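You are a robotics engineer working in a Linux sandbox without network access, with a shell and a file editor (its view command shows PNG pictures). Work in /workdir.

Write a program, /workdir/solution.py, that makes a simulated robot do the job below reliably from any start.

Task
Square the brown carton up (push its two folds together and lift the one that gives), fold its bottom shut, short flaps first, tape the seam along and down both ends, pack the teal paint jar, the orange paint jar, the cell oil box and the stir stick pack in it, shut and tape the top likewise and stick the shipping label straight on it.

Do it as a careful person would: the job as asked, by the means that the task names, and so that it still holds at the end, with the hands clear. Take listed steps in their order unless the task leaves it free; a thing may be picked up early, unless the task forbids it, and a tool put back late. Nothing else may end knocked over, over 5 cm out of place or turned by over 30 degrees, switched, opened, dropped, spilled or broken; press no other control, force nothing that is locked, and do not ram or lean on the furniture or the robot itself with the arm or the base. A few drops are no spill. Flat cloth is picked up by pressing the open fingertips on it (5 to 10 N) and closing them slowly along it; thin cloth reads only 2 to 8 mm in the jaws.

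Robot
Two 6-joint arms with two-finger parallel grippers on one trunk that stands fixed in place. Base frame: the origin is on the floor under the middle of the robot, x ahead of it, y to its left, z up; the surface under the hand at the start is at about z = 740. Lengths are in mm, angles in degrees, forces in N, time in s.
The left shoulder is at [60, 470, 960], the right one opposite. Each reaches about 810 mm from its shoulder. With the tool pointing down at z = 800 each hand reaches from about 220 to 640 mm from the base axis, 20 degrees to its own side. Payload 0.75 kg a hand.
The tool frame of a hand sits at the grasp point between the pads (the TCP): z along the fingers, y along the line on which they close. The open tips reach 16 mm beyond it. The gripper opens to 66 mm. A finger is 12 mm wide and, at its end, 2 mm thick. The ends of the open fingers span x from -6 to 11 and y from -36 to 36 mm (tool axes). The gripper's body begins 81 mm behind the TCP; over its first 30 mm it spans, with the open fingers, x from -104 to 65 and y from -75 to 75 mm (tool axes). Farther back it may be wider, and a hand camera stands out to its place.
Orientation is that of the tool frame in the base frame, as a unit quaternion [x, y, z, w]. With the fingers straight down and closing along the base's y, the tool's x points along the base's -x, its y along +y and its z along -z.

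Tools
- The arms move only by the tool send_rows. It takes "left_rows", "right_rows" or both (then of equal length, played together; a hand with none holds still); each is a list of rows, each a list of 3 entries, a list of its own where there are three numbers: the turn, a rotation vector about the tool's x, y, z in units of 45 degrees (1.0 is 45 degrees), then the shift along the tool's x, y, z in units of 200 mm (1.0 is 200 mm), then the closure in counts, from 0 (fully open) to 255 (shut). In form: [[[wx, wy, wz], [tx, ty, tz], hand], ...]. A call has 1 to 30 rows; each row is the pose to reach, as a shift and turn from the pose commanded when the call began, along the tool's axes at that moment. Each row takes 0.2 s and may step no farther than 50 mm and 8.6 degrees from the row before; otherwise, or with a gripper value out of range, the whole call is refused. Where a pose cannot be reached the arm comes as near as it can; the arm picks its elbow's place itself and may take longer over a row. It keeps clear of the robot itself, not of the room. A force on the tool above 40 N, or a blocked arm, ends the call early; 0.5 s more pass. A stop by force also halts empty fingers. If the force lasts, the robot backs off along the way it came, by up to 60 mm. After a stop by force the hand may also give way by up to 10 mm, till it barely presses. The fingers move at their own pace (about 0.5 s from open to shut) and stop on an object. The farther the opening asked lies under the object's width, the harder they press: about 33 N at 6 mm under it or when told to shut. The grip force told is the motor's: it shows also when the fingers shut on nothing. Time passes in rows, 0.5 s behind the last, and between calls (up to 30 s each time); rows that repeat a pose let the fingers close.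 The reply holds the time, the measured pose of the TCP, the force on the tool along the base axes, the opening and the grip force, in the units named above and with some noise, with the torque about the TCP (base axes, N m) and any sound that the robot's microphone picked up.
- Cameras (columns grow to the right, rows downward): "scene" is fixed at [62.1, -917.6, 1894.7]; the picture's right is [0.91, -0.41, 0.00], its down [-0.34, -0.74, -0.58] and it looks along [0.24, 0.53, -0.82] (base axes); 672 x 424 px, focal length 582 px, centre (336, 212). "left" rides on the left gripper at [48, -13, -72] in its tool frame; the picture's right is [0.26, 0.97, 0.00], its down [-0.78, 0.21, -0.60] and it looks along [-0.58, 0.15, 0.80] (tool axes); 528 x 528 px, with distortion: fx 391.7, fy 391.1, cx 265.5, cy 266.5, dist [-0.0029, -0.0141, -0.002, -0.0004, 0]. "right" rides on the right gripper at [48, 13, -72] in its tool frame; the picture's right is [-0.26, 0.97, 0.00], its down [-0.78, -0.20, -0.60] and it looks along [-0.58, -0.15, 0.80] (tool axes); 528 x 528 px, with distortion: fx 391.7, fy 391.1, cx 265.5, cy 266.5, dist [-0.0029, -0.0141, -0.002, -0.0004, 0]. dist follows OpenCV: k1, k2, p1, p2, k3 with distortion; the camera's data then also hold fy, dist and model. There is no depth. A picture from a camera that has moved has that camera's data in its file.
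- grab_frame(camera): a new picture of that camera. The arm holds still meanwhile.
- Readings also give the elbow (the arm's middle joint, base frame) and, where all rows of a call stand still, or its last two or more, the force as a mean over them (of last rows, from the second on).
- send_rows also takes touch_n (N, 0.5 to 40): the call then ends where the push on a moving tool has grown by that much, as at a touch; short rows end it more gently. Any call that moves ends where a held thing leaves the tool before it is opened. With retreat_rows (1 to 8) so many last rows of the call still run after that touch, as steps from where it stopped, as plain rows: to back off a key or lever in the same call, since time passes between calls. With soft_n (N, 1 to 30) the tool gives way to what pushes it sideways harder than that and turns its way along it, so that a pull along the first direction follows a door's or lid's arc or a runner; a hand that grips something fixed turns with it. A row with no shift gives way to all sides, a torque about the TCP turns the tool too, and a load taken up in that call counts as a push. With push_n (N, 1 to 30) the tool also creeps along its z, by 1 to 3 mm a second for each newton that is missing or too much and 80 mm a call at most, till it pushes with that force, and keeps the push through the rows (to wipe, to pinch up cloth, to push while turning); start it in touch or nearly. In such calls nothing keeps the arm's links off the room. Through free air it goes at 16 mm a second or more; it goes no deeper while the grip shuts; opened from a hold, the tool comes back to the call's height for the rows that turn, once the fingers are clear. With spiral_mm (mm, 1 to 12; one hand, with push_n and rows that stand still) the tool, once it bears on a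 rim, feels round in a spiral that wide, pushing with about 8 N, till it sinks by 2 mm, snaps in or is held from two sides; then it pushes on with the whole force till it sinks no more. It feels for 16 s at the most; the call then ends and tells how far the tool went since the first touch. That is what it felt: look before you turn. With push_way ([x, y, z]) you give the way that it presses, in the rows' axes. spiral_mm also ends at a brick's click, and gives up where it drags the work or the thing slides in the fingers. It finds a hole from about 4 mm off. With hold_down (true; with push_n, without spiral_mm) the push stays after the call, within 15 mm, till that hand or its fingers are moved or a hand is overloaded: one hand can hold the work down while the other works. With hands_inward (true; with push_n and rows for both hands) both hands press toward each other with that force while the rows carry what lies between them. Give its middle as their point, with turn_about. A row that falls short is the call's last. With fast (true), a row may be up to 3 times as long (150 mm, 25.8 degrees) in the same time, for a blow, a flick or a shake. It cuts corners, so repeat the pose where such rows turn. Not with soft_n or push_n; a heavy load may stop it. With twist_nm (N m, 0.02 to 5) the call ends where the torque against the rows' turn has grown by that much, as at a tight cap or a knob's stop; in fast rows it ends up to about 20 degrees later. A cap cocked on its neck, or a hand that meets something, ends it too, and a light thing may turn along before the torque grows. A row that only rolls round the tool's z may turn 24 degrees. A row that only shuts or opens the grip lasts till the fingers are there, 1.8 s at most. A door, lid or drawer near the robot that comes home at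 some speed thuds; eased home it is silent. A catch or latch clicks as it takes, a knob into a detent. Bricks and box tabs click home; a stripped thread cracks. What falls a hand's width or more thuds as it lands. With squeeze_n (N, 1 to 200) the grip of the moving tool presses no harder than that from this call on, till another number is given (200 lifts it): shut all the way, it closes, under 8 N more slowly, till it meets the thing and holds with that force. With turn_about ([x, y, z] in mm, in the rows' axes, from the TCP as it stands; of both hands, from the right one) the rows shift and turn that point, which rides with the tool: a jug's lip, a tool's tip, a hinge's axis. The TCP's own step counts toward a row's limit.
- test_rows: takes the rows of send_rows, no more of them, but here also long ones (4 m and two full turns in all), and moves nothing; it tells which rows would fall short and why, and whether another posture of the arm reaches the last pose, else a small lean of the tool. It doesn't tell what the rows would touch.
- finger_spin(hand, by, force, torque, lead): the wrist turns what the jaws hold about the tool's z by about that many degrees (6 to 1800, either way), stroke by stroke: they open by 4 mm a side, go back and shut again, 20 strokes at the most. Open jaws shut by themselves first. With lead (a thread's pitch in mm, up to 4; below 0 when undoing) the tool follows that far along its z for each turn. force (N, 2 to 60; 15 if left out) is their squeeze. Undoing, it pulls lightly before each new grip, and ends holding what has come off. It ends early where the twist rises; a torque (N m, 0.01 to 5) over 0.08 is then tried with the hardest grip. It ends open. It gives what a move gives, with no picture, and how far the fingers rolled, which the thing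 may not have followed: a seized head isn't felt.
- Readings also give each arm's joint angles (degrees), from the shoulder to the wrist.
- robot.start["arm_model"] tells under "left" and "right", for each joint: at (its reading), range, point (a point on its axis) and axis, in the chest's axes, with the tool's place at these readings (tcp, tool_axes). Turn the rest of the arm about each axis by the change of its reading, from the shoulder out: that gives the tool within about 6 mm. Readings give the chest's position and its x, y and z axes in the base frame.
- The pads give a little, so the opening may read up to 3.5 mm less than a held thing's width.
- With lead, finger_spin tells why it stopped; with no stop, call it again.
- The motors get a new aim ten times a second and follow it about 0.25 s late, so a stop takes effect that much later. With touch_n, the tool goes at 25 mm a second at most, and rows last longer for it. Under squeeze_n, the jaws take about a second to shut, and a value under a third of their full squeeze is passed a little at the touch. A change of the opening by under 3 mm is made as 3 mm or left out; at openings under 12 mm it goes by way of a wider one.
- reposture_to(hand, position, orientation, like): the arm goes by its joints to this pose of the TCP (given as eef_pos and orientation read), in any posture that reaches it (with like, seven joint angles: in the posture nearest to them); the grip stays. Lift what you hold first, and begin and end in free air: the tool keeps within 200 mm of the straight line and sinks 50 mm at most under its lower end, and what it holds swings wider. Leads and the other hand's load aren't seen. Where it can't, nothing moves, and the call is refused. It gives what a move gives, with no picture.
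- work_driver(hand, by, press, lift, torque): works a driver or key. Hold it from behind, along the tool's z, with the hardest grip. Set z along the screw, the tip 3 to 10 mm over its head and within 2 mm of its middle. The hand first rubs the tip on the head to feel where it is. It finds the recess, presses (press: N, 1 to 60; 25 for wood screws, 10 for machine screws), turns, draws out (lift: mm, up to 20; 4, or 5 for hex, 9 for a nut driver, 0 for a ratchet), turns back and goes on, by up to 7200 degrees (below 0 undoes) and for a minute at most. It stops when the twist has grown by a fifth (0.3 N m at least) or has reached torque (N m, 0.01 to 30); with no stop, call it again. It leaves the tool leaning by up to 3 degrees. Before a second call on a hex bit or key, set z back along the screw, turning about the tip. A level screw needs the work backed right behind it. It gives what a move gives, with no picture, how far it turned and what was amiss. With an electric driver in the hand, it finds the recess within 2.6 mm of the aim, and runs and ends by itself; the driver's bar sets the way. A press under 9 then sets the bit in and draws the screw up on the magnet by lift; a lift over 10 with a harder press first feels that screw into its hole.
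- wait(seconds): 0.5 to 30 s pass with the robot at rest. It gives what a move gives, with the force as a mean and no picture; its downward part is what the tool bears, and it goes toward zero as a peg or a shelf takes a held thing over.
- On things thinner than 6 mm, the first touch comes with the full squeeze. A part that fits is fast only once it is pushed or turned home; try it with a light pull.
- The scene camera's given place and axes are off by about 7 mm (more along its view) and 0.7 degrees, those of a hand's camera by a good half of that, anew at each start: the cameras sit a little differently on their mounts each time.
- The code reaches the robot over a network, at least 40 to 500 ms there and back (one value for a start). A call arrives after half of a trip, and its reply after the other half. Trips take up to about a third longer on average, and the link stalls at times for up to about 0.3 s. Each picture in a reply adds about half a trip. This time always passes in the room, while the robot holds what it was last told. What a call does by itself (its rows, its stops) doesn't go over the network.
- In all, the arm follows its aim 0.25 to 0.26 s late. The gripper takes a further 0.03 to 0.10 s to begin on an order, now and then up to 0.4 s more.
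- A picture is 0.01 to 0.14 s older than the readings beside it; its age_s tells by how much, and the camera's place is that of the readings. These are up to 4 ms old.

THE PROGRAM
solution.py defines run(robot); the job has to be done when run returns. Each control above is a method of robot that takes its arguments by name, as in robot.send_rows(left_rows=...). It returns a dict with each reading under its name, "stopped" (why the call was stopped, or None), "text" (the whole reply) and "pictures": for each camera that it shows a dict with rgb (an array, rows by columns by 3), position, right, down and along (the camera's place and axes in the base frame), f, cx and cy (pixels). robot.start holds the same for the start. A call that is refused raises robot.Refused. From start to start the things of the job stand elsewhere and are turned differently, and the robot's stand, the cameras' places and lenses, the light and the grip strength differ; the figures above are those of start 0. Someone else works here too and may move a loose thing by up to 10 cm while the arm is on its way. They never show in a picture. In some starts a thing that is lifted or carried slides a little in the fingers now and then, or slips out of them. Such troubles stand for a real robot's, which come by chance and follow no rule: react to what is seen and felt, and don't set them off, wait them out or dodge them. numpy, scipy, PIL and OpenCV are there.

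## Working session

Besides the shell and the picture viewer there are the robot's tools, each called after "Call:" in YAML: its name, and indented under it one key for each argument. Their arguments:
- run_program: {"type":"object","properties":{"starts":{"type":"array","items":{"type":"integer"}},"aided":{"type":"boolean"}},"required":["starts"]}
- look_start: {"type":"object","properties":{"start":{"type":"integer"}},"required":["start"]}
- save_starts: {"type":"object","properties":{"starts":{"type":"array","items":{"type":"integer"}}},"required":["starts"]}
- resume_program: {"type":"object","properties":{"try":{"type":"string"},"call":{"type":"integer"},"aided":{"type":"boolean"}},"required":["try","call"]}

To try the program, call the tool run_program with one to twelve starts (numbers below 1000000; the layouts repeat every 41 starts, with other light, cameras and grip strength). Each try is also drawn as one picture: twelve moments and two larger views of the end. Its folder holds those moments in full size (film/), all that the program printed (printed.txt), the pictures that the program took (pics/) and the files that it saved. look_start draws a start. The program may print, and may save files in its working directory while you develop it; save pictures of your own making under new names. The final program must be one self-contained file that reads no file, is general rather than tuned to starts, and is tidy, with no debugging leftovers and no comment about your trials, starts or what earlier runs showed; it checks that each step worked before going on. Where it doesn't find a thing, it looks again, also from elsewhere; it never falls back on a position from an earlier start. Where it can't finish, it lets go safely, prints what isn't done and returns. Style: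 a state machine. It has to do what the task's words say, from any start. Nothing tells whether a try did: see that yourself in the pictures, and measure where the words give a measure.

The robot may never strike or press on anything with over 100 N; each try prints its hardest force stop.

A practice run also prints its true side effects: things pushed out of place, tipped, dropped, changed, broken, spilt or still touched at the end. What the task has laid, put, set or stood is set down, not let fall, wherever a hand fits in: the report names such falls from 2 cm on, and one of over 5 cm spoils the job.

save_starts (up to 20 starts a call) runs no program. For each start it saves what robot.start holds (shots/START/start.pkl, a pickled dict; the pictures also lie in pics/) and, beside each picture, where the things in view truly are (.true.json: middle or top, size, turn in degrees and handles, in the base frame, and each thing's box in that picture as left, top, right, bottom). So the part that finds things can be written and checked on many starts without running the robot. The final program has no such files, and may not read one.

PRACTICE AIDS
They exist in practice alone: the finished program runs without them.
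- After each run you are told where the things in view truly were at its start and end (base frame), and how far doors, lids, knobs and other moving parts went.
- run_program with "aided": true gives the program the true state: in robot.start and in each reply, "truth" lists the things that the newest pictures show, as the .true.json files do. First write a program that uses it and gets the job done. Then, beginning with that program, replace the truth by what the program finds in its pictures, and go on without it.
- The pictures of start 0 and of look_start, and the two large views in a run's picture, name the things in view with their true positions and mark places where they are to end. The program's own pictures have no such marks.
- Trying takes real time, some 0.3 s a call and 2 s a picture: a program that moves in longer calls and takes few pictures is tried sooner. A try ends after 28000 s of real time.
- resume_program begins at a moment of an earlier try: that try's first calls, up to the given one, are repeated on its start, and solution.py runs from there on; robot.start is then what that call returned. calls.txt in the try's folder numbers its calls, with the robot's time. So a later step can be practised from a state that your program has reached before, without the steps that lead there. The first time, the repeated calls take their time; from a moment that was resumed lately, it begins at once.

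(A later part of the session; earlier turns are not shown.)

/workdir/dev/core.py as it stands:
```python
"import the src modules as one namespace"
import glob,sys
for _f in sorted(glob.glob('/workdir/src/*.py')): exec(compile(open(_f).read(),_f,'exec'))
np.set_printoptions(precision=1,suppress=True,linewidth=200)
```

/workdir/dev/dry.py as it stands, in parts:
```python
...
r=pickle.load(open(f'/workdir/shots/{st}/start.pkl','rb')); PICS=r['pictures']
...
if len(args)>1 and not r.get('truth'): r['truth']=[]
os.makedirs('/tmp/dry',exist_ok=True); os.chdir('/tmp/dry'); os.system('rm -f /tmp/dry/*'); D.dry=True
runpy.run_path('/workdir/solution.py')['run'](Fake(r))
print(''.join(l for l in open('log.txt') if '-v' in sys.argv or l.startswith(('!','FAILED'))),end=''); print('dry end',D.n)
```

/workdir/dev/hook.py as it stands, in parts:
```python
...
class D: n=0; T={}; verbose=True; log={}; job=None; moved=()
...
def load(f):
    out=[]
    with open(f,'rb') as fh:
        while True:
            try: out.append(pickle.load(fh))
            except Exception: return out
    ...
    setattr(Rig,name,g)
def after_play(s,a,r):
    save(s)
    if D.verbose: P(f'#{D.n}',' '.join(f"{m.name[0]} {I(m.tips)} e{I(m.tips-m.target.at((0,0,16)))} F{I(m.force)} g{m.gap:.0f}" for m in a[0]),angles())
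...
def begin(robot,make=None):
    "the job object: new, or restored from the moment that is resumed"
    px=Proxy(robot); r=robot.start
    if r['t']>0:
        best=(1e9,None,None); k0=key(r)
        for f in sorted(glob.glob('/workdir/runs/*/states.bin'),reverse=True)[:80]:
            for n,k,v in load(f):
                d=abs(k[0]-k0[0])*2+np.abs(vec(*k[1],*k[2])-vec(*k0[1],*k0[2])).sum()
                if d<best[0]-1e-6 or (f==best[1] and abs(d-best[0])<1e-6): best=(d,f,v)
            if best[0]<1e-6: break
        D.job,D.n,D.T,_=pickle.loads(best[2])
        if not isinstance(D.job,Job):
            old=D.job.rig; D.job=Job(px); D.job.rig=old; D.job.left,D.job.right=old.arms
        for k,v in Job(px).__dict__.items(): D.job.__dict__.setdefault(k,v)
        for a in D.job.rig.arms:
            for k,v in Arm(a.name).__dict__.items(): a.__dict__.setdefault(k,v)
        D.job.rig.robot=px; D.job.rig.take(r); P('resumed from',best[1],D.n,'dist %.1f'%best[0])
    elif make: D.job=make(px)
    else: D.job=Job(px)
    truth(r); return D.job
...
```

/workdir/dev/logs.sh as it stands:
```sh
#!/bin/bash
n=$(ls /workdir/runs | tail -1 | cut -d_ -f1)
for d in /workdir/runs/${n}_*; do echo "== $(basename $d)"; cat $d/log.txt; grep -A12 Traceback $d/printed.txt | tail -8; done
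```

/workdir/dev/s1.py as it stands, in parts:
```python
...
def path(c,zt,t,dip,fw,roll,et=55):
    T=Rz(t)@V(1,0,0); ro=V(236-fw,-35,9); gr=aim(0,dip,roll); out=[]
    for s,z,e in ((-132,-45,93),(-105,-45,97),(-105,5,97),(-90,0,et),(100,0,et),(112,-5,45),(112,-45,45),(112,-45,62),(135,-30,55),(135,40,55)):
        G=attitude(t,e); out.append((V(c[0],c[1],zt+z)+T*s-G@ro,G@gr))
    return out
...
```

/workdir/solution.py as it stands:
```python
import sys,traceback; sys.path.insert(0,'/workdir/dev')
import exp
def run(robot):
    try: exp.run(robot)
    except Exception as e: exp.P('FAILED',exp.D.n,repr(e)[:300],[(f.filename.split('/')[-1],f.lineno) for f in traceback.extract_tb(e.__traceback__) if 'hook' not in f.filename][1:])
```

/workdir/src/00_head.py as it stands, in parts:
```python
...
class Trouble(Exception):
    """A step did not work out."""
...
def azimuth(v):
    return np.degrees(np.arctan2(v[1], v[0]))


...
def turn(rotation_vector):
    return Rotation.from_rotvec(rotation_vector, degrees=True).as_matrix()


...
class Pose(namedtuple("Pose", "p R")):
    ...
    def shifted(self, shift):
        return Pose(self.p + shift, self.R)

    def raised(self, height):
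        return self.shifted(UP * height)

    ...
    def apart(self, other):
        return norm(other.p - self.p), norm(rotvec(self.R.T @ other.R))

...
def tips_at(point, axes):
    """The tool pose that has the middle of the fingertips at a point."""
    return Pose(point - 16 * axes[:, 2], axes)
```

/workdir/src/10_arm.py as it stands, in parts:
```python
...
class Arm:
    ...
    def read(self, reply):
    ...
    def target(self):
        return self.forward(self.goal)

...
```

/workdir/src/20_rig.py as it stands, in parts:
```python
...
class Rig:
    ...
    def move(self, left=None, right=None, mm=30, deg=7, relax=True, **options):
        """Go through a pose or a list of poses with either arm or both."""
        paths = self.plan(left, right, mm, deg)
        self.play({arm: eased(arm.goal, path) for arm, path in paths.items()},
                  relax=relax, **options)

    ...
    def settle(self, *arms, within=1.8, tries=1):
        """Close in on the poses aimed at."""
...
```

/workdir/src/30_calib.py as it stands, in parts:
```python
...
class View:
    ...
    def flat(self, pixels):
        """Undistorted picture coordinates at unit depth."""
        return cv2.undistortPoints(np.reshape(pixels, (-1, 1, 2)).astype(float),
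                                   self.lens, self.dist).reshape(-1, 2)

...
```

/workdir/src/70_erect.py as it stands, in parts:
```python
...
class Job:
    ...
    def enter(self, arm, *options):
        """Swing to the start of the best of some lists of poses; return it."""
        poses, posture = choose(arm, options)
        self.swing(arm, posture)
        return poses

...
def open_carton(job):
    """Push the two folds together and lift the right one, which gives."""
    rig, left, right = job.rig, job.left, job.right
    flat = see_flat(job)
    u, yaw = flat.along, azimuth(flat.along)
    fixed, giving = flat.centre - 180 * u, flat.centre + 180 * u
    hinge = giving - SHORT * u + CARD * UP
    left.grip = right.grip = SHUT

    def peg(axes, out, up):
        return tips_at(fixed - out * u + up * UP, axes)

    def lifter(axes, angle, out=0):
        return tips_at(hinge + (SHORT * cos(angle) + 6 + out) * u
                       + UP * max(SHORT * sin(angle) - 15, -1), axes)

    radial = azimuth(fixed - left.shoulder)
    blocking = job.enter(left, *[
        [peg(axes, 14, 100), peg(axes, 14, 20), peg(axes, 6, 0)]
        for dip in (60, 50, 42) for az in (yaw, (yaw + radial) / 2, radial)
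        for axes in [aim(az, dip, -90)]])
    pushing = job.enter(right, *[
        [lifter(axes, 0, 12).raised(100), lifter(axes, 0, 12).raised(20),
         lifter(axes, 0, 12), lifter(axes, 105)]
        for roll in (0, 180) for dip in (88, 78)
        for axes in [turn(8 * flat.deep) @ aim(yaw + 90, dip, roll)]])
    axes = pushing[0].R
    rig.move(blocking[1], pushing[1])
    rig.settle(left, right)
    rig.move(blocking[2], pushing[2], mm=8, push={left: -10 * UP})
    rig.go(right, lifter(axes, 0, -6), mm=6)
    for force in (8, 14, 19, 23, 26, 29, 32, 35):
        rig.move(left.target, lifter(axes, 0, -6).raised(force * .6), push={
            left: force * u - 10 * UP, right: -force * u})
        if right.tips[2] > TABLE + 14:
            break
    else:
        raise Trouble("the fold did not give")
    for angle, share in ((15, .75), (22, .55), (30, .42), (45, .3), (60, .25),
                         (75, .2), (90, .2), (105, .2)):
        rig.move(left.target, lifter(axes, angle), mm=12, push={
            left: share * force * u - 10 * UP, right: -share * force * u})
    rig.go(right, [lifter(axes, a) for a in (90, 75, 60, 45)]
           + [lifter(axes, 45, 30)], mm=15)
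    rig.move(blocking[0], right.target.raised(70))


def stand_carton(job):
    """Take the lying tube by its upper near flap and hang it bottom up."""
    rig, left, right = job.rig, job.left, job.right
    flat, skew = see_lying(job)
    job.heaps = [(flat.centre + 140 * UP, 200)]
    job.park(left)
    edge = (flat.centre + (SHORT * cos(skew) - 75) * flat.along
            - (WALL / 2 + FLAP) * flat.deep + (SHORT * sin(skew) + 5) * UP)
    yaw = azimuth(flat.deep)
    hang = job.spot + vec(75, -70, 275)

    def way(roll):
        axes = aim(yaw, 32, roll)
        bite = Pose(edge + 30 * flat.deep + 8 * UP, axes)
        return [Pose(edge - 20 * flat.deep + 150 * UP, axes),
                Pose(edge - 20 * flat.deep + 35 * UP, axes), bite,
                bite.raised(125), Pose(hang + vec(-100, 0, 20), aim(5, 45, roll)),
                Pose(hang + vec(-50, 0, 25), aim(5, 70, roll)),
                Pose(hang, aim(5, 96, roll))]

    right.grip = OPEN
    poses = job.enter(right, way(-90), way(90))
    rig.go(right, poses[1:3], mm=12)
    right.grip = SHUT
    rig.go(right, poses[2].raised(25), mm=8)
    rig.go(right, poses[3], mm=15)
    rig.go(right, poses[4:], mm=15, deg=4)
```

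```bash
cd /workdir; python3 - <<'E'
s=open('/workdir/dev/hook.py').read()
s=s.replace("""        if not isinstance(D.job,Job):""","""        px.start=dict(r,pictures=pickle.load(open('/workdir/shots/0/start.pkl','rb'))['pictures'])
        if not isinstance(D.job,Job):""")
open('/workdir/dev/hook.py','w').write(s)
s=open('/workdir/dev/dry.py').read()
s=s.replace("D.dry=True","D.dry=True\nif len(args)>1: r['t']=r['t']")
open('/workdir/dev/dry.py','w').write(s)
E
python3 dev/dry.py 057_start7 69 -v | cut -c1-170
```

```text
resumed from /workdir/runs/057_start7/states.bin 69 dist 0.0
#71 l [387 31 840] e[0 0 0] F[0 0 0] g0 W2 in[349 -90 818 -87]
#72 r [408 -360 843] e[0 0 0] F[0 0 0] g0 W2 in[349 -90 818 -87]
#73 l [387 31 760] e[0 0 0] F[0 0 0] g0 r [408 -360 763] e[0 0 0] F[0 0 0] g0 W2 in[349 -90 818 -87]
#74 l [388 23 740] e[0 0 0] F[0 0 0] g0 r [408 -360 743] e[0 0 0] F[0 0 0] g0 W2 in[349 -90 818 -87]
#75 r [407 -342 743] e[0 0 0] F[0 0 0] g0 W2 in[349 -90 818 -87]
#76 l [388 23 740] e[0 0 0] F[0 0 0] g0 r [407 -342 747] e[0 0 0] F[0 0 0] g0 W2 in[349 -90 818 -87]
#77 l [388 23 740] e[0 0 0] F[0 0 0] g0 r [407 -342 751] e[0 0 0] F[0 0 0] g0 W2 in[349 -90 818 -87]
#78 l [388 23 740] e[0 0 0] F[0 0 0] g0 r [407 -342 754] e[0 0 0] F[0 0 0] g0 W2 in[349 -90 818 -87]
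#79 l [388 23 740] e[0 0 0] F[0 0 0] g0 r [407 -342 756] e[0 0 0] F[0 0 0] g0 W2 in[349 -90 818 -87]
#80 l [388 23 740] e[0 0 0] F[0 0 0] g0 r [407 -343 767] e[0 0 0] F[0 0 0] g0 W2 in[349 -90 818 -87]
#81 l [388 23 740] e[0 0 0] F[0 0 0] g0 r [407 -337 785] e[0 0 0] F[0 0 0] g0 W2 in[349 -90 818 -87]
#82 l [388 23 740] e[0 0 0] F[0 0 0] g0 r [406 -328 804] e[0 0 0] F[0 0 0] g0 W2 in[349 -90 818 -87]
#83 l [388 23 740] e[0 0 0] F[0 0 0] g0 r [405 -304 835] e[0 0 0] F[0 0 0] g0 W2 in[349 -90 818 -87]
#84 l [388 23 740] e[0 0 0] F[0 0 0] g0 r [403 -273 858] e[0 0 0] F[0 0 0] g0 W2 in[349 -90 818 -87]
#85 l [388 23 740] e[0 0 0] F[0 0 0] g0 r [401 -237 873] e[0 0 0] F[0 0 0] g0 W2 in[349 -90 818 -87]
#86 l [388 23 740] e[0 0 0] F[0 0 0] g0 r [399 -199 879] e[0 0 0] F[0 0 0] g0 W2 in[349 -90 818 -87]
#87 l [388 23 740] e[0 0 0] F[0 0 0] g0 r [397 -160 873] e[0 0 0] F[0 0 0] g0 W2 in[349 -90 818 -87]
#88 r [406 -334 835] e[0 0 0] F[0 0 0] g0 W2 in[349 -90 818 -87]
#89 l [387 31 840] e[0 0 0] F[0 0 0] g0 r [406 -334 905] e[0 0 0] F[0 0 0] g0 W2 in[349 -90 818 -87]
-- 89
#91 l [374 470 1114] e[0 0 0] F[0 0 0] g0 W2 in[349 -90 818 -87]
#92 r [337 -307 909] e[0 0 0] F[0 0 0] g66 W2 in[349 -90 818 -87]
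#93 r [270 -244 892] e[0 0 0] F[0 0 0] g66 W2 in[349 -90 818 -87]
#94 r [319 -242 750] e[0 0 0] F[0 0 0] g66 W2 in[349 -90 818 -87]
#95 r [319 -242 775] e[0 0 0] F[0 0 0] g0 W2 in[349 -90 818 -87]
#96 r [319 -242 875] e[0 0 0] F[0 0 0] g0 W2 in[349 -90 818 -87]
#97 r [443 -190 999] e[0 0 0] F[0 0 0] g0 W2 in[349 -90 818 -87]
     {'left': '[392 -58 748]', 'back': '[401 -238 751]', 'right': '[403 -268 744]'}
dry end 100
```

Call:
resume_program:
  try: "057_start7"
  call: 69
  aided: true

```text
start 7: the program ran to its end; ended at 182 s after 18 calls; force stops 1, the hardest at 40 N; side effects: kit box right is still touched; kit box back is still touched; kit box left is still touched; picture: runs/058_start7/film.png
truly, at the start (base frame, mm): brown carton middle [393.0, -88.0, 742.0], turned -87.0 degrees; teal paint jar middle [440.0, 258.0, 769.0], turned -91.0 degrees; brown carton inside top [349.0, -90.0, 818.0], turned -87.0 degrees; orange paint jar middle [438.0, 158.0, 769.0], turned -91.0 degrees; cell oil box middle [341.0, 275.0, 766.0], turned -91.0 degrees; stir stick pack middle [339.0, 172.0, 761.0], turned -91.0 degrees; shipping label middle [576.0, 122.0, 815.0], turned -91.0 degrees; order board middle [384.0, 209.0, 744.0], turned -91.0 degrees; brown carton left bottom flap middle [307.0, -62.0, 748.0], turned to 0.0 degrees (shut 90.0, open 0.0); brown carton front bottom flap middle [305.0, -92.0, 742.0], turned to 0.0 degrees (shut 90.0, open 0.0); brown carton left wall middle [392.0, -58.0, 748.0], turned to 2.0 degrees (shut 90.0, open 0.0); brown carton back bottom flap middle [312.0, -242.0, 751.0], turned to 0.0 degrees (shut 90.0, open 0.0); brown carton back wall middle [401.0, -238.0, 751.0], turned to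 178.0 degrees (shut 90.0, open 0.0); brown carton left top flap middle [477.0, -53.0, 748.0], turned to 0.0 degrees (shut 90.0, open 0.0); brown carton front top flap middle [482.0, -83.0, 742.0], turned to 0.0 degrees (shut 90.0, open 0.0); brown carton right bottom flap middle [318.0, -272.0, 744.0], turned to -0.0 degrees (shut 90.0, open 0.0)
truly, at the end (base frame, mm): brown carton middle [409.0, -82.0, 742.0], turned -83.0 degrees; teal paint jar middle [440.0, 258.0, 769.0], turned -91.0 degrees; orange paint jar middle [438.0, 158.0, 769.0], turned -91.0 degrees; cell oil box middle [341.0, 275.0, 766.0], turned -91.0 degrees; stir stick pack middle [339.0, 172.0, 761.0], turned -91.0 degrees; shipping label middle [576.0, 122.0, 815.0], turned -91.0 degrees; brown carton left wall middle [398.0, 10.0, 818.0], turned to 78.6 degrees (shut 90.0, open 0.0); brown carton right wall middle [423.0, -203.0, 817.0], turned to 78.6 degrees (shut 90.0, open 0.0); brown carton left bottom flap middle [314.0, 0.0, 818.0], turned to 0.0 degrees (shut 90.0, open 0.0); brown carton back wall middle [412.0, -111.0, 893.0], turned to 101.4 degrees (shut 90.0, open 0.0); brown carton left top flap middle [482.0, 19.0, 818.0], turned to 0.0 degrees (shut 90.0, open 0.0); brown carton right bottom flap middle [338.0, -212.0, 817.0], turned to -0.0 degrees (shut 90.0, open 0.0); brown carton right top flap middle [507.0, -193.0, 817.0], turned to -0.0 degrees (shut 90.0, open 0.0); brown carton back bottom flap middle [324.0, -121.0, 893.0], turned to 0.0 degrees (shut 90.0, open 0.0); brown carton front bottom flap middle [320.0, -92.0, 742.0], turned to 0.1 degrees (shut 90.0, open 0.0); brown carton back top flap middle [500.0, -101.0, 893.0], turned to 0.0 degrees (shut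 90.0, open 0.0)
truly, parts that move: brown carton left bottom flap turns from 90 (shut) to 0 (open) degrees: 0 at the start, 0 to 0 on the way, 0 at the end; brown carton front bottom flap turns from 90 (shut) to 0 (open) degrees: 0 at the start, 0 to 0.1 on the way, 0.1 at the end; brown carton left wall turns from 90 (shut) to 0 (open) degrees: 2 at the start, 2 to 80.1 on the way, 78.6 at the end; brown carton back bottom flap turns from 90 (shut) to 0 (open) degrees: 0 at the start, 0 to 0 on the way, 0 at the end; brown carton back wall turns from 90 (shut) to 0 (open) degrees: 178 at the start, 99.9 to 178 on the way, 101.4 at the end; brown carton left top flap turns from 90 (shut) to 0 (open) degrees: 0 at the start, 0 to 0 on the way, 0 at the end; brown carton front top flap turns from 90 (shut) to 0 (open) degrees: 0 at the start, 0 to 0 on the way, 0 at the end; brown carton right bottom flap turns from 90 (shut) to 0 (open) degrees: -0 at the start, -0 to -0 on the way, -0 at the end
```

```bash
cd /workdir; dev/logs.sh | cut -c1-150
```

```text
== 058_start7
resumed from /workdir/runs/057_start7/states.bin 69 dist 0.4
#71 l [386 33 841] e[-1 2 1] F[-6 7 2] g0 W2 in[349 -90 818 -87]
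#72 r [407 -362 842] e[-1 -2 -1] F[2 0 3] g0 W2 in[349 -90 818 -87]
#73 l [385 33 759] e[-2 2 -1] F[-3 2 4] g0 r [408 -360 764] e[0 1 2] F[1 0 4] g0 W2 in[349 -90 818 -87]
#74 l [387 30 760] e[0 -1 0] F[-1 2 4] g0 W2 in[349 -90 818 -87]
#75 l [388 26 739] e[1 3 -1] F[-9 12 12] g0 r [406 -360 742] e[-2 0 -1] F[1 0 3] g0 W2 in[349 -90 818 -87]
#76 r [408 -344 743] e[1 -1 1] F[-8 -3 3] g0 W2 in[349 -90 818 -87]
#77 l [389 26 739] e[1 3 -1] F[-3 13 14] g0 r [404 -335 748] e[-3 8 1] F[-2 -6 -6] g0 W2 in[349 -83 819 -88]
#78 l [389 24 739] e[1 1 -1] F[0 13 7] g0 r [404 -336 752] e[-3 7 1] F[-1 -11 -7] g0 W2 in[349 -84 820 -88]
#79 l [389 24 739] e[1 0 -1] F[-1 20 10] g0 r [405 -336 755] e[-2 6 1] F[3 -16 -7] g0 W2 in[349 -83 821 -88]
#80 l [388 23 739] e[1 0 -1] F[0 11 8] g0 r [404 -336 769] e[-3 8 1] F[2 -10 0] g0 W2 in[349 -81 824 -88]
#81 l [388 22 739] e[1 -1 -1] F[0 10 9] g0 r [405 -335 785] e[-2 3 1] F[-1 -9 -5] g0 W2 in[349 -78 829 -88]
#82 l [388 22 739] e[0 -1 -1] F[-1 9 9] g0 r [406 -332 804] e[0 -3 0] F[-1 -9 -5] g0 W2 in[349 -74 834 -87]
#83 l [388 22 739] e[1 -1 -1] F[2 5 11] g0 r [405 -306 836] e[0 -1 2] F[-1 -6 -3] g0 W38 in[349 -88 819 -87]
#84 l [388 22 739] e[1 -1 -1] F[0 4 9] g0 r [406 -279 863] e[3 -5 5] F[-1 -8 1] g0 W53 in[351 -89 819 -87]
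#85 l [388 23 739] e[1 0 -1] F[-1 5 9] g0 r [407 -242 883] e[6 -5 10] F[-8 -11 15] g0 W69 in[352 -90 819 -86]
#86 l [389 24 739] e[1 1 -1] F[-4 9 7] g0 r [410 -216 891] e[11 -17 12] F[-16 -22 21] g0 W80 in[355 -90 819 -86]
    STOPPED 87 stopped in row 5 (right hand): the force on the tool passed its limit at 40 N (the readings are from
#87 l [391 27 739] e[0 0 0] F[0 3 4] g0 r [424 -214 890] e[0 0 0] F[6 2 3] g0 W78 in[364 -87 819 -83]
FAILED 87 Stopped('stopped in row 5 (right hand): the force on the tool passed its limit at 40 N (the readings are from after the stop); the commanded
```

```bash
cd /workdir; python3 - <<'E'
s=open('src/70_erect.py').read()
a=s.index("    hinge = giving"); b=s.index("def stand_carton")
s=s[:a]+'''    left.grip = right.grip = SHUT

    def approach(fold, out, axes):
        return [tips_at(fold + 15 * out + up * UP, axes) for up in (100, 20)]

    radial = azimuth(fixed - left.shoulder)
    blocking = job.enter(left, *[
        approach(fixed, -u, axes) + [tips_at(fixed - 7 * u, axes)]
        for dip in (60, 50, 42) for az in (yaw, (yaw + radial) / 2, radial)
        for axes in [aim(az, dip, -90)]])
    pushing = job.enter(right, *[
        approach(giving, u, axes) + [tips_at(giving + 15 * u + 2 * UP, axes),
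                                     tips_at(giving - 190 * u + 150 * UP, axes)]
        for roll in (0, 180) for dip in (88, 78)
        for axes in [turn(12 * flat.deep) @ aim(yaw + 90, dip, roll)]])
    rig.move(blocking[1], pushing[1])
    rig.settle(left, right)
    rig.move(blocking[2], pushing[2], mm=8, push={left: -10 * UP})
    touching = pushing[2].shifted(-22 * u)
    rig.go(right, touching, mm=6)

    def press(pose, force, **options):
        rig.move(left.target, pose, push={left: force * u - 10 * UP,
                                          right: -force * u}, **options)
        return norm(left.tips - right.tips)

    span = press(touching.raised(3), 9)
    for force, lift in ((15, 12), (18, 24), (21, 32), (24, 36), (27, 38),
                        (30, 40), (33, 40), (35, 40)):
        if press(touching.raised(lift), force) < span - 7:
            break
    else:
        raise Trouble("the fold did not give")
    hinge = left.tips + (LONG + 4) * u + CARD * UP
    below = 2
    for angle, share in ((32, .45), (46, .3), (60, .25), (75, .2), (90, .2),
                         (104, .2)):
        press(tips_at(hinge + (SHORT * cos(angle) + 3) * u
                      + (SHORT * sin(angle) - below) * UP, touching.R),
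              share * force, mm=12)
        out, up = (right.tips - hinge) @ np.c_[u, UP]
        if angle > 40:
            below = 2 + np.clip(np.sqrt(SHORT ** 2 - (out - 3) ** 2) - up, 0, 20)
    back = [right.target.shifted(step * u) for step in (40, 80, 130)]
    rig.go(right, back, mm=15)
    rig.move(blocking[0], back[-1].raised(50))


'''+s[b:]
open('src/70_erect.py','w').write(s)
E
sed -i 's/^def after_play(s,a,r):/def dry(): return getattr(D,"dry",False)\ndef after_play(s,a,r):/' dev/hook.py
```

```text
(no output)
```

Call:
resume_program:
  try: "057_start7"
  call: 69
  aided: true

```text
start 7: the program ran to its end; ended at 175 s after 15 calls; force stops 0; side effects: kit box is still touched; kit box back is still touched; kit box left is still touched; picture: runs/059_start7/film.png
truly, at the start (base frame, mm): brown carton middle [393.0, -88.0, 742.0], turned -87.0 degrees; teal paint jar middle [440.0, 258.0, 769.0], turned -91.0 degrees; brown carton inside top [349.0, -90.0, 818.0], turned -87.0 degrees; orange paint jar middle [438.0, 158.0, 769.0], turned -91.0 degrees; cell oil box middle [341.0, 275.0, 766.0], turned -91.0 degrees; stir stick pack middle [339.0, 172.0, 761.0], turned -91.0 degrees; shipping label middle [576.0, 122.0, 815.0], turned -91.0 degrees; order board middle [384.0, 209.0, 744.0], turned -91.0 degrees; brown carton left bottom flap middle [307.0, -62.0, 748.0], turned to 0.0 degrees (shut 90.0, open 0.0); brown carton front bottom flap middle [305.0, -92.0, 742.0], turned to 0.0 degrees (shut 90.0, open 0.0); brown carton left wall middle [392.0, -58.0, 748.0], turned to 2.0 degrees (shut 90.0, open 0.0); brown carton back bottom flap middle [312.0, -242.0, 751.0], turned to 0.0 degrees (shut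 90.0, open 0.0); brown carton back wall middle [401.0, -238.0, 751.0], turned to 178.0 degrees (shut 90.0, open 0.0); brown carton left top flap middle [477.0, -53.0, 748.0], turned to 0.0 degrees (shut 90.0, open 0.0); brown carton front top flap middle [482.0, -83.0, 742.0], turned to 0.0 degrees (shut 90.0, open 0.0); brown carton right bottom flap middle [318.0, -272.0, 744.0], turned to -0.0 degrees (shut 90.0, open 0.0)
truly, at the end (base frame, mm): teal paint jar middle [440.0, 258.0, 769.0], turned -91.0 degrees; brown carton inside top [352.0, -78.0, 825.0], turned -88.0 degrees; orange paint jar middle [438.0, 158.0, 769.0], turned -91.0 degrees; cell oil box middle [341.0, 275.0, 766.0], turned -91.0 degrees; stir stick pack middle [339.0, 172.0, 761.0], turned -91.0 degrees; shipping label middle [576.0, 122.0, 815.0], turned -91.0 degrees; brown carton left wall middle [395.0, -48.0, 765.0], turned to 10.9 degrees (shut 90.0, open 0.0); brown carton right wall middle [403.0, -259.0, 773.0], turned to 10.9 degrees (shut 90.0, open 0.0); brown carton back wall middle [402.0, -226.0, 789.0], turned to 169.1 degrees (shut 90.0, open 0.0); brown carton right bottom flap middle [318.0, -262.0, 773.0], turned to -0.0 degrees (shut 90.0, open 0.0); brown carton left bottom flap middle [310.0, -51.0, 764.0], turned to -0.0 degrees (shut 90.0, open 0.0); brown carton right top flap middle [488.0, -255.0, 773.0], turned to -0.0 degrees (shut 90.0, open 0.0); brown carton back bottom flap middle [313.0, -229.0, 789.0], turned to -0.0 degrees (shut 90.0, open 0.0); brown carton front bottom flap middle [308.0, -84.0, 748.0], turned to 0.1 degrees (shut 90.0, open 0.0); brown carton back top flap middle [491.0, -222.0, 789.0], turned to 0.0 degrees (shut 90.0, open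 0.0); order board middle [384.0, 209.0, 744.0], turned -91.0 degrees
truly, parts that move: brown carton left bottom flap turns from 90 (shut) to 0 (open) degrees: 0 at the start, 0 to 0 on the way, -0 at the end; brown carton front bottom flap turns from 90 (shut) to 0 (open) degrees: 0 at the start, 0 to 0.1 on the way, 0.1 at the end; brown carton left wall turns from 90 (shut) to 0 (open) degrees: 2 at the start, 2 to 19.3 on the way, 10.9 at the end; brown carton back bottom flap turns from 90 (shut) to 0 (open) degrees: 0 at the start, 0 to 0 on the way, -0 at the end; brown carton back wall turns from 90 (shut) to 0 (open) degrees: 178 at the start, 160.7 to 178 on the way, 169.1 at the end; brown carton left top flap turns from 90 (shut) to 0 (open) degrees: 0 at the start, 0 to 0 on the way, 0 at the end; brown carton front top flap turns from 90 (shut) to 0 (open) degrees: 0 at the start, 0 to 0.1 on the way, 0.1 at the end; brown carton right bottom flap turns from 90 (shut) to 0 (open) degrees: -0 at the start, -0 to -0 on the way, -0 at the end
```

```bash
cd /workdir; dev/logs.sh | cut -c1-150 | tail -n +7
```

```text
#75 r [406 -338 741] e[-1 -3 -1] F[-7 -2 2] g0 W2 in[349 -86 819 -87]
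#76 l [387 28 739] e[0 4 -1] F[-7 17 13] g0 r [406 -333 745] e[-1 2 0] F[3 -8 -6] g0 W2 in[350 -80 820 -87]
#77 l [388 28 739] e[0 3 -1] F[-5 22 12] g0 r [405 -333 754] e[-1 2 0] F[0 -15 -6] g0 W2 in[350 -79 822 -88]
#78 l [388 27 739] e[1 3 -1] F[-7 26 11] g0 r [405 -332 767] e[-1 3 1] F[3 -17 -5] g0 W2 in[351 -76 826 -88]
#79 l [388 26 739] e[0 2 -1] F[-4 23 10] g0 r [405 -332 775] e[-1 3 1] F[0 -20 -5] g0 W2 in[350 -75 828 -88]
#80 l [388 26 739] e[0 1 -1] F[-6 28 11] g0 r [404 -329 779] e[-3 6 1] F[0 -20 -3] g0 W16 in[350 -83 819 -88]
#81 l [388 25 739] e[0 1 -1] F[-2 29 9] g0 r [404 -328 783] e[-3 7 3] F[-1 -24 0] g0 W18 in[350 -83 819 -88]
#82 l [388 25 739] e[1 1 -1] F[2 30 11] g0 r [404 -327 786] e[-2 8 4] F[-1 -29 1] g0 W19 in[350 -83 819 -88]
#83 l [389 26 740] e[2 2 0] F[2 4 1] g0 r [405 -329 786] e[-1 6 4] F[0 -4 1] g0 W10 in[352 -77 826 -88]
#84 l [389 26 740] e[2 2 0] F[3 5 1] g0 r [405 -329 786] e[-1 6 4] F[4 -5 1] g0 W10 in[352 -78 825 -88]
FAILED 84 Trouble('the fold did not give') [('exp.py', 4), ('70_erect.py', 74)]
```

```bash
cd /workdir; tail -7 runs/059_start7/calls.txt; python3 - <<'E'
import sys; sys.path.insert(0,'dev')
from hook import *
for n,k,v in load('runs/059_start7/states.bin'):
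    if n in (81,82,83,84):
        j,_,_,r=pickle.loads(v); print(n,r['text'][:420].replace('\n',' | ') if n>81 else '',[ (a.sent.apart(a.told)) for a in j.rig.arms], r.get('stopped'))
E
```

```text
78 166.3 s send_rows
79 167.6 s send_rows
80 168.9 s send_rows
81 170.2 s send_rows
82 171.5 s send_rows
83 173.3 s send_rows
84 174.6 s send_rows
81  [(np.float64(67.94950762796357), np.float64(5.874226315824)), (np.float64(49.62215980202844), np.float64(5.462286791464133))] None
82 t: 171.5 | left_eef_pos: [381.1, 25.7, 751.6] | left_orientation: [0.031, 0.967, -0.249, 0.031] | left_ft_force: [2.1, 30.4, 11.0] | left_ft_torque: [0.24, 0.15, -0.32] | left_finger_gap: 0.0 | left_finger_force: 19.8 | left_joint angles: [48.1, 44.1, 0.0, 89.8, 38.9, 27.7, 12.3] | left_elbow: [228.1, 283.0, 1134.1] | right_eef_pos: [397.5, -335.2, 801.7] | right_orientation: [-0.02, 0.994, 0.109, -0.002] | right_ft_force: [-1.4, -28.6, 0 [(np.float64(75.17381545458458), np.float64(6.2507086604213695)), (np.float64(54.8542187121153), np.float64(5.849658626075214))] None
83 t: 173.3 | left_eef_pos: [382.4, 26.8, 752.1] | left_orientation: [0.031, 0.967, -0.25, 0.031] | left_ft_force: [1.6, 4.1, 0.9] | left_ft_torque: [-0.06, 0.08, -0.12] | left_finger_gap: 0.0 | left_finger_force: 20.2 | left_joint angles: [47.8, 44.0, 0.0, 89.9, 39.2, 27.7, 11.9] | left_elbow: [229.0, 284.0, 1135.0] | right_eef_pos: [398.4, -337.3, 801.8] | right_orientation: [-0.019, 0.994, 0.108, -0.002] | right_ft_force: [-0.2, -3.7, 1.4 [(np.float64(84.18088925148115), np.float64(6.822613603887972)), (np.float64(62.99732925485526), np.float64(6.624192650549359))] None
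84 t: 174.6 | left_eef_pos: [382.2, 26.7, 752.1] | left_orientation: [0.031, 0.967, -0.25, 0.031] | left_ft_force: [2.6, 4.6, 1.2] | left_ft_torque: [0.04, 0.12, -0.14] | left_finger_gap: 0.0 | left_finger_force: 20.0 | left_joint angles: [47.8, 44.0, 0.0, 89.9, 39.2, 27.7, 11.9] | left_elbow: [229.0, 284.0, 1135.0] | right_eef_pos: [398.5, -337.3, 801.8] | right_orientation: [-0.019, 0.994, 0.109, -0.002] | right_ft_force: [3.8, -5.4, 1.2] |  [(np.float64(88.94019251926883), np.float64(7.237632597578411)), (np.float64(67.02414504789328), np.float64(7.000826815474006))] None
```

```bash
cd /workdir; ls; ls src dev; wc -l src/*.py dev/*.py
```

```text
dev
pics
runs
shots
solution.py
src
start0
dev:
__pycache__
a.png
b.png
ba.py
calrun.py
caltest.py
cam.py
core.py
dry.py
exp.py
fitk.py
fr.py
genposes.py
hook.py
id.py
kin.py
last.sh
layouts.py
lib.py
log.sh
logs.sh
m0.png
m18.png
m2.py
m25.png
m9.png
mont.py
pm.py
reg.py
s1.py
seq.py
tab.py

src:
00_head.py
10_arm.py
20_rig.py
25_route.py
30_calib.py
50_model.py
70_erect.py
  120 src/00_head.py
  172 src/10_arm.py
  156 src/20_rig.py
   64 src/25_route.py
  218 src/30_calib.py
   39 src/50_model.py
  118 src/70_erect.py
   85 dev/ba.py
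   28 dev/calrun.py
   36 dev/caltest.py
   28 dev/cam.py
    4 dev/core.py
   36 dev/dry.py
    4 dev/exp.py
   23 dev/fitk.py
   22 dev/fr.py
   30 dev/genposes.py
  104 dev/hook.py
   10 dev/id.py
   64 dev/kin.py
   24 dev/layouts.py
  268 dev/lib.py
   10 dev/m2.py
   18 dev/mont.py
   10 dev/pm.py
   50 dev/reg.py
   21 dev/s1.py
   12 dev/seq.py
   14 dev/tab.py
 1788 total
```

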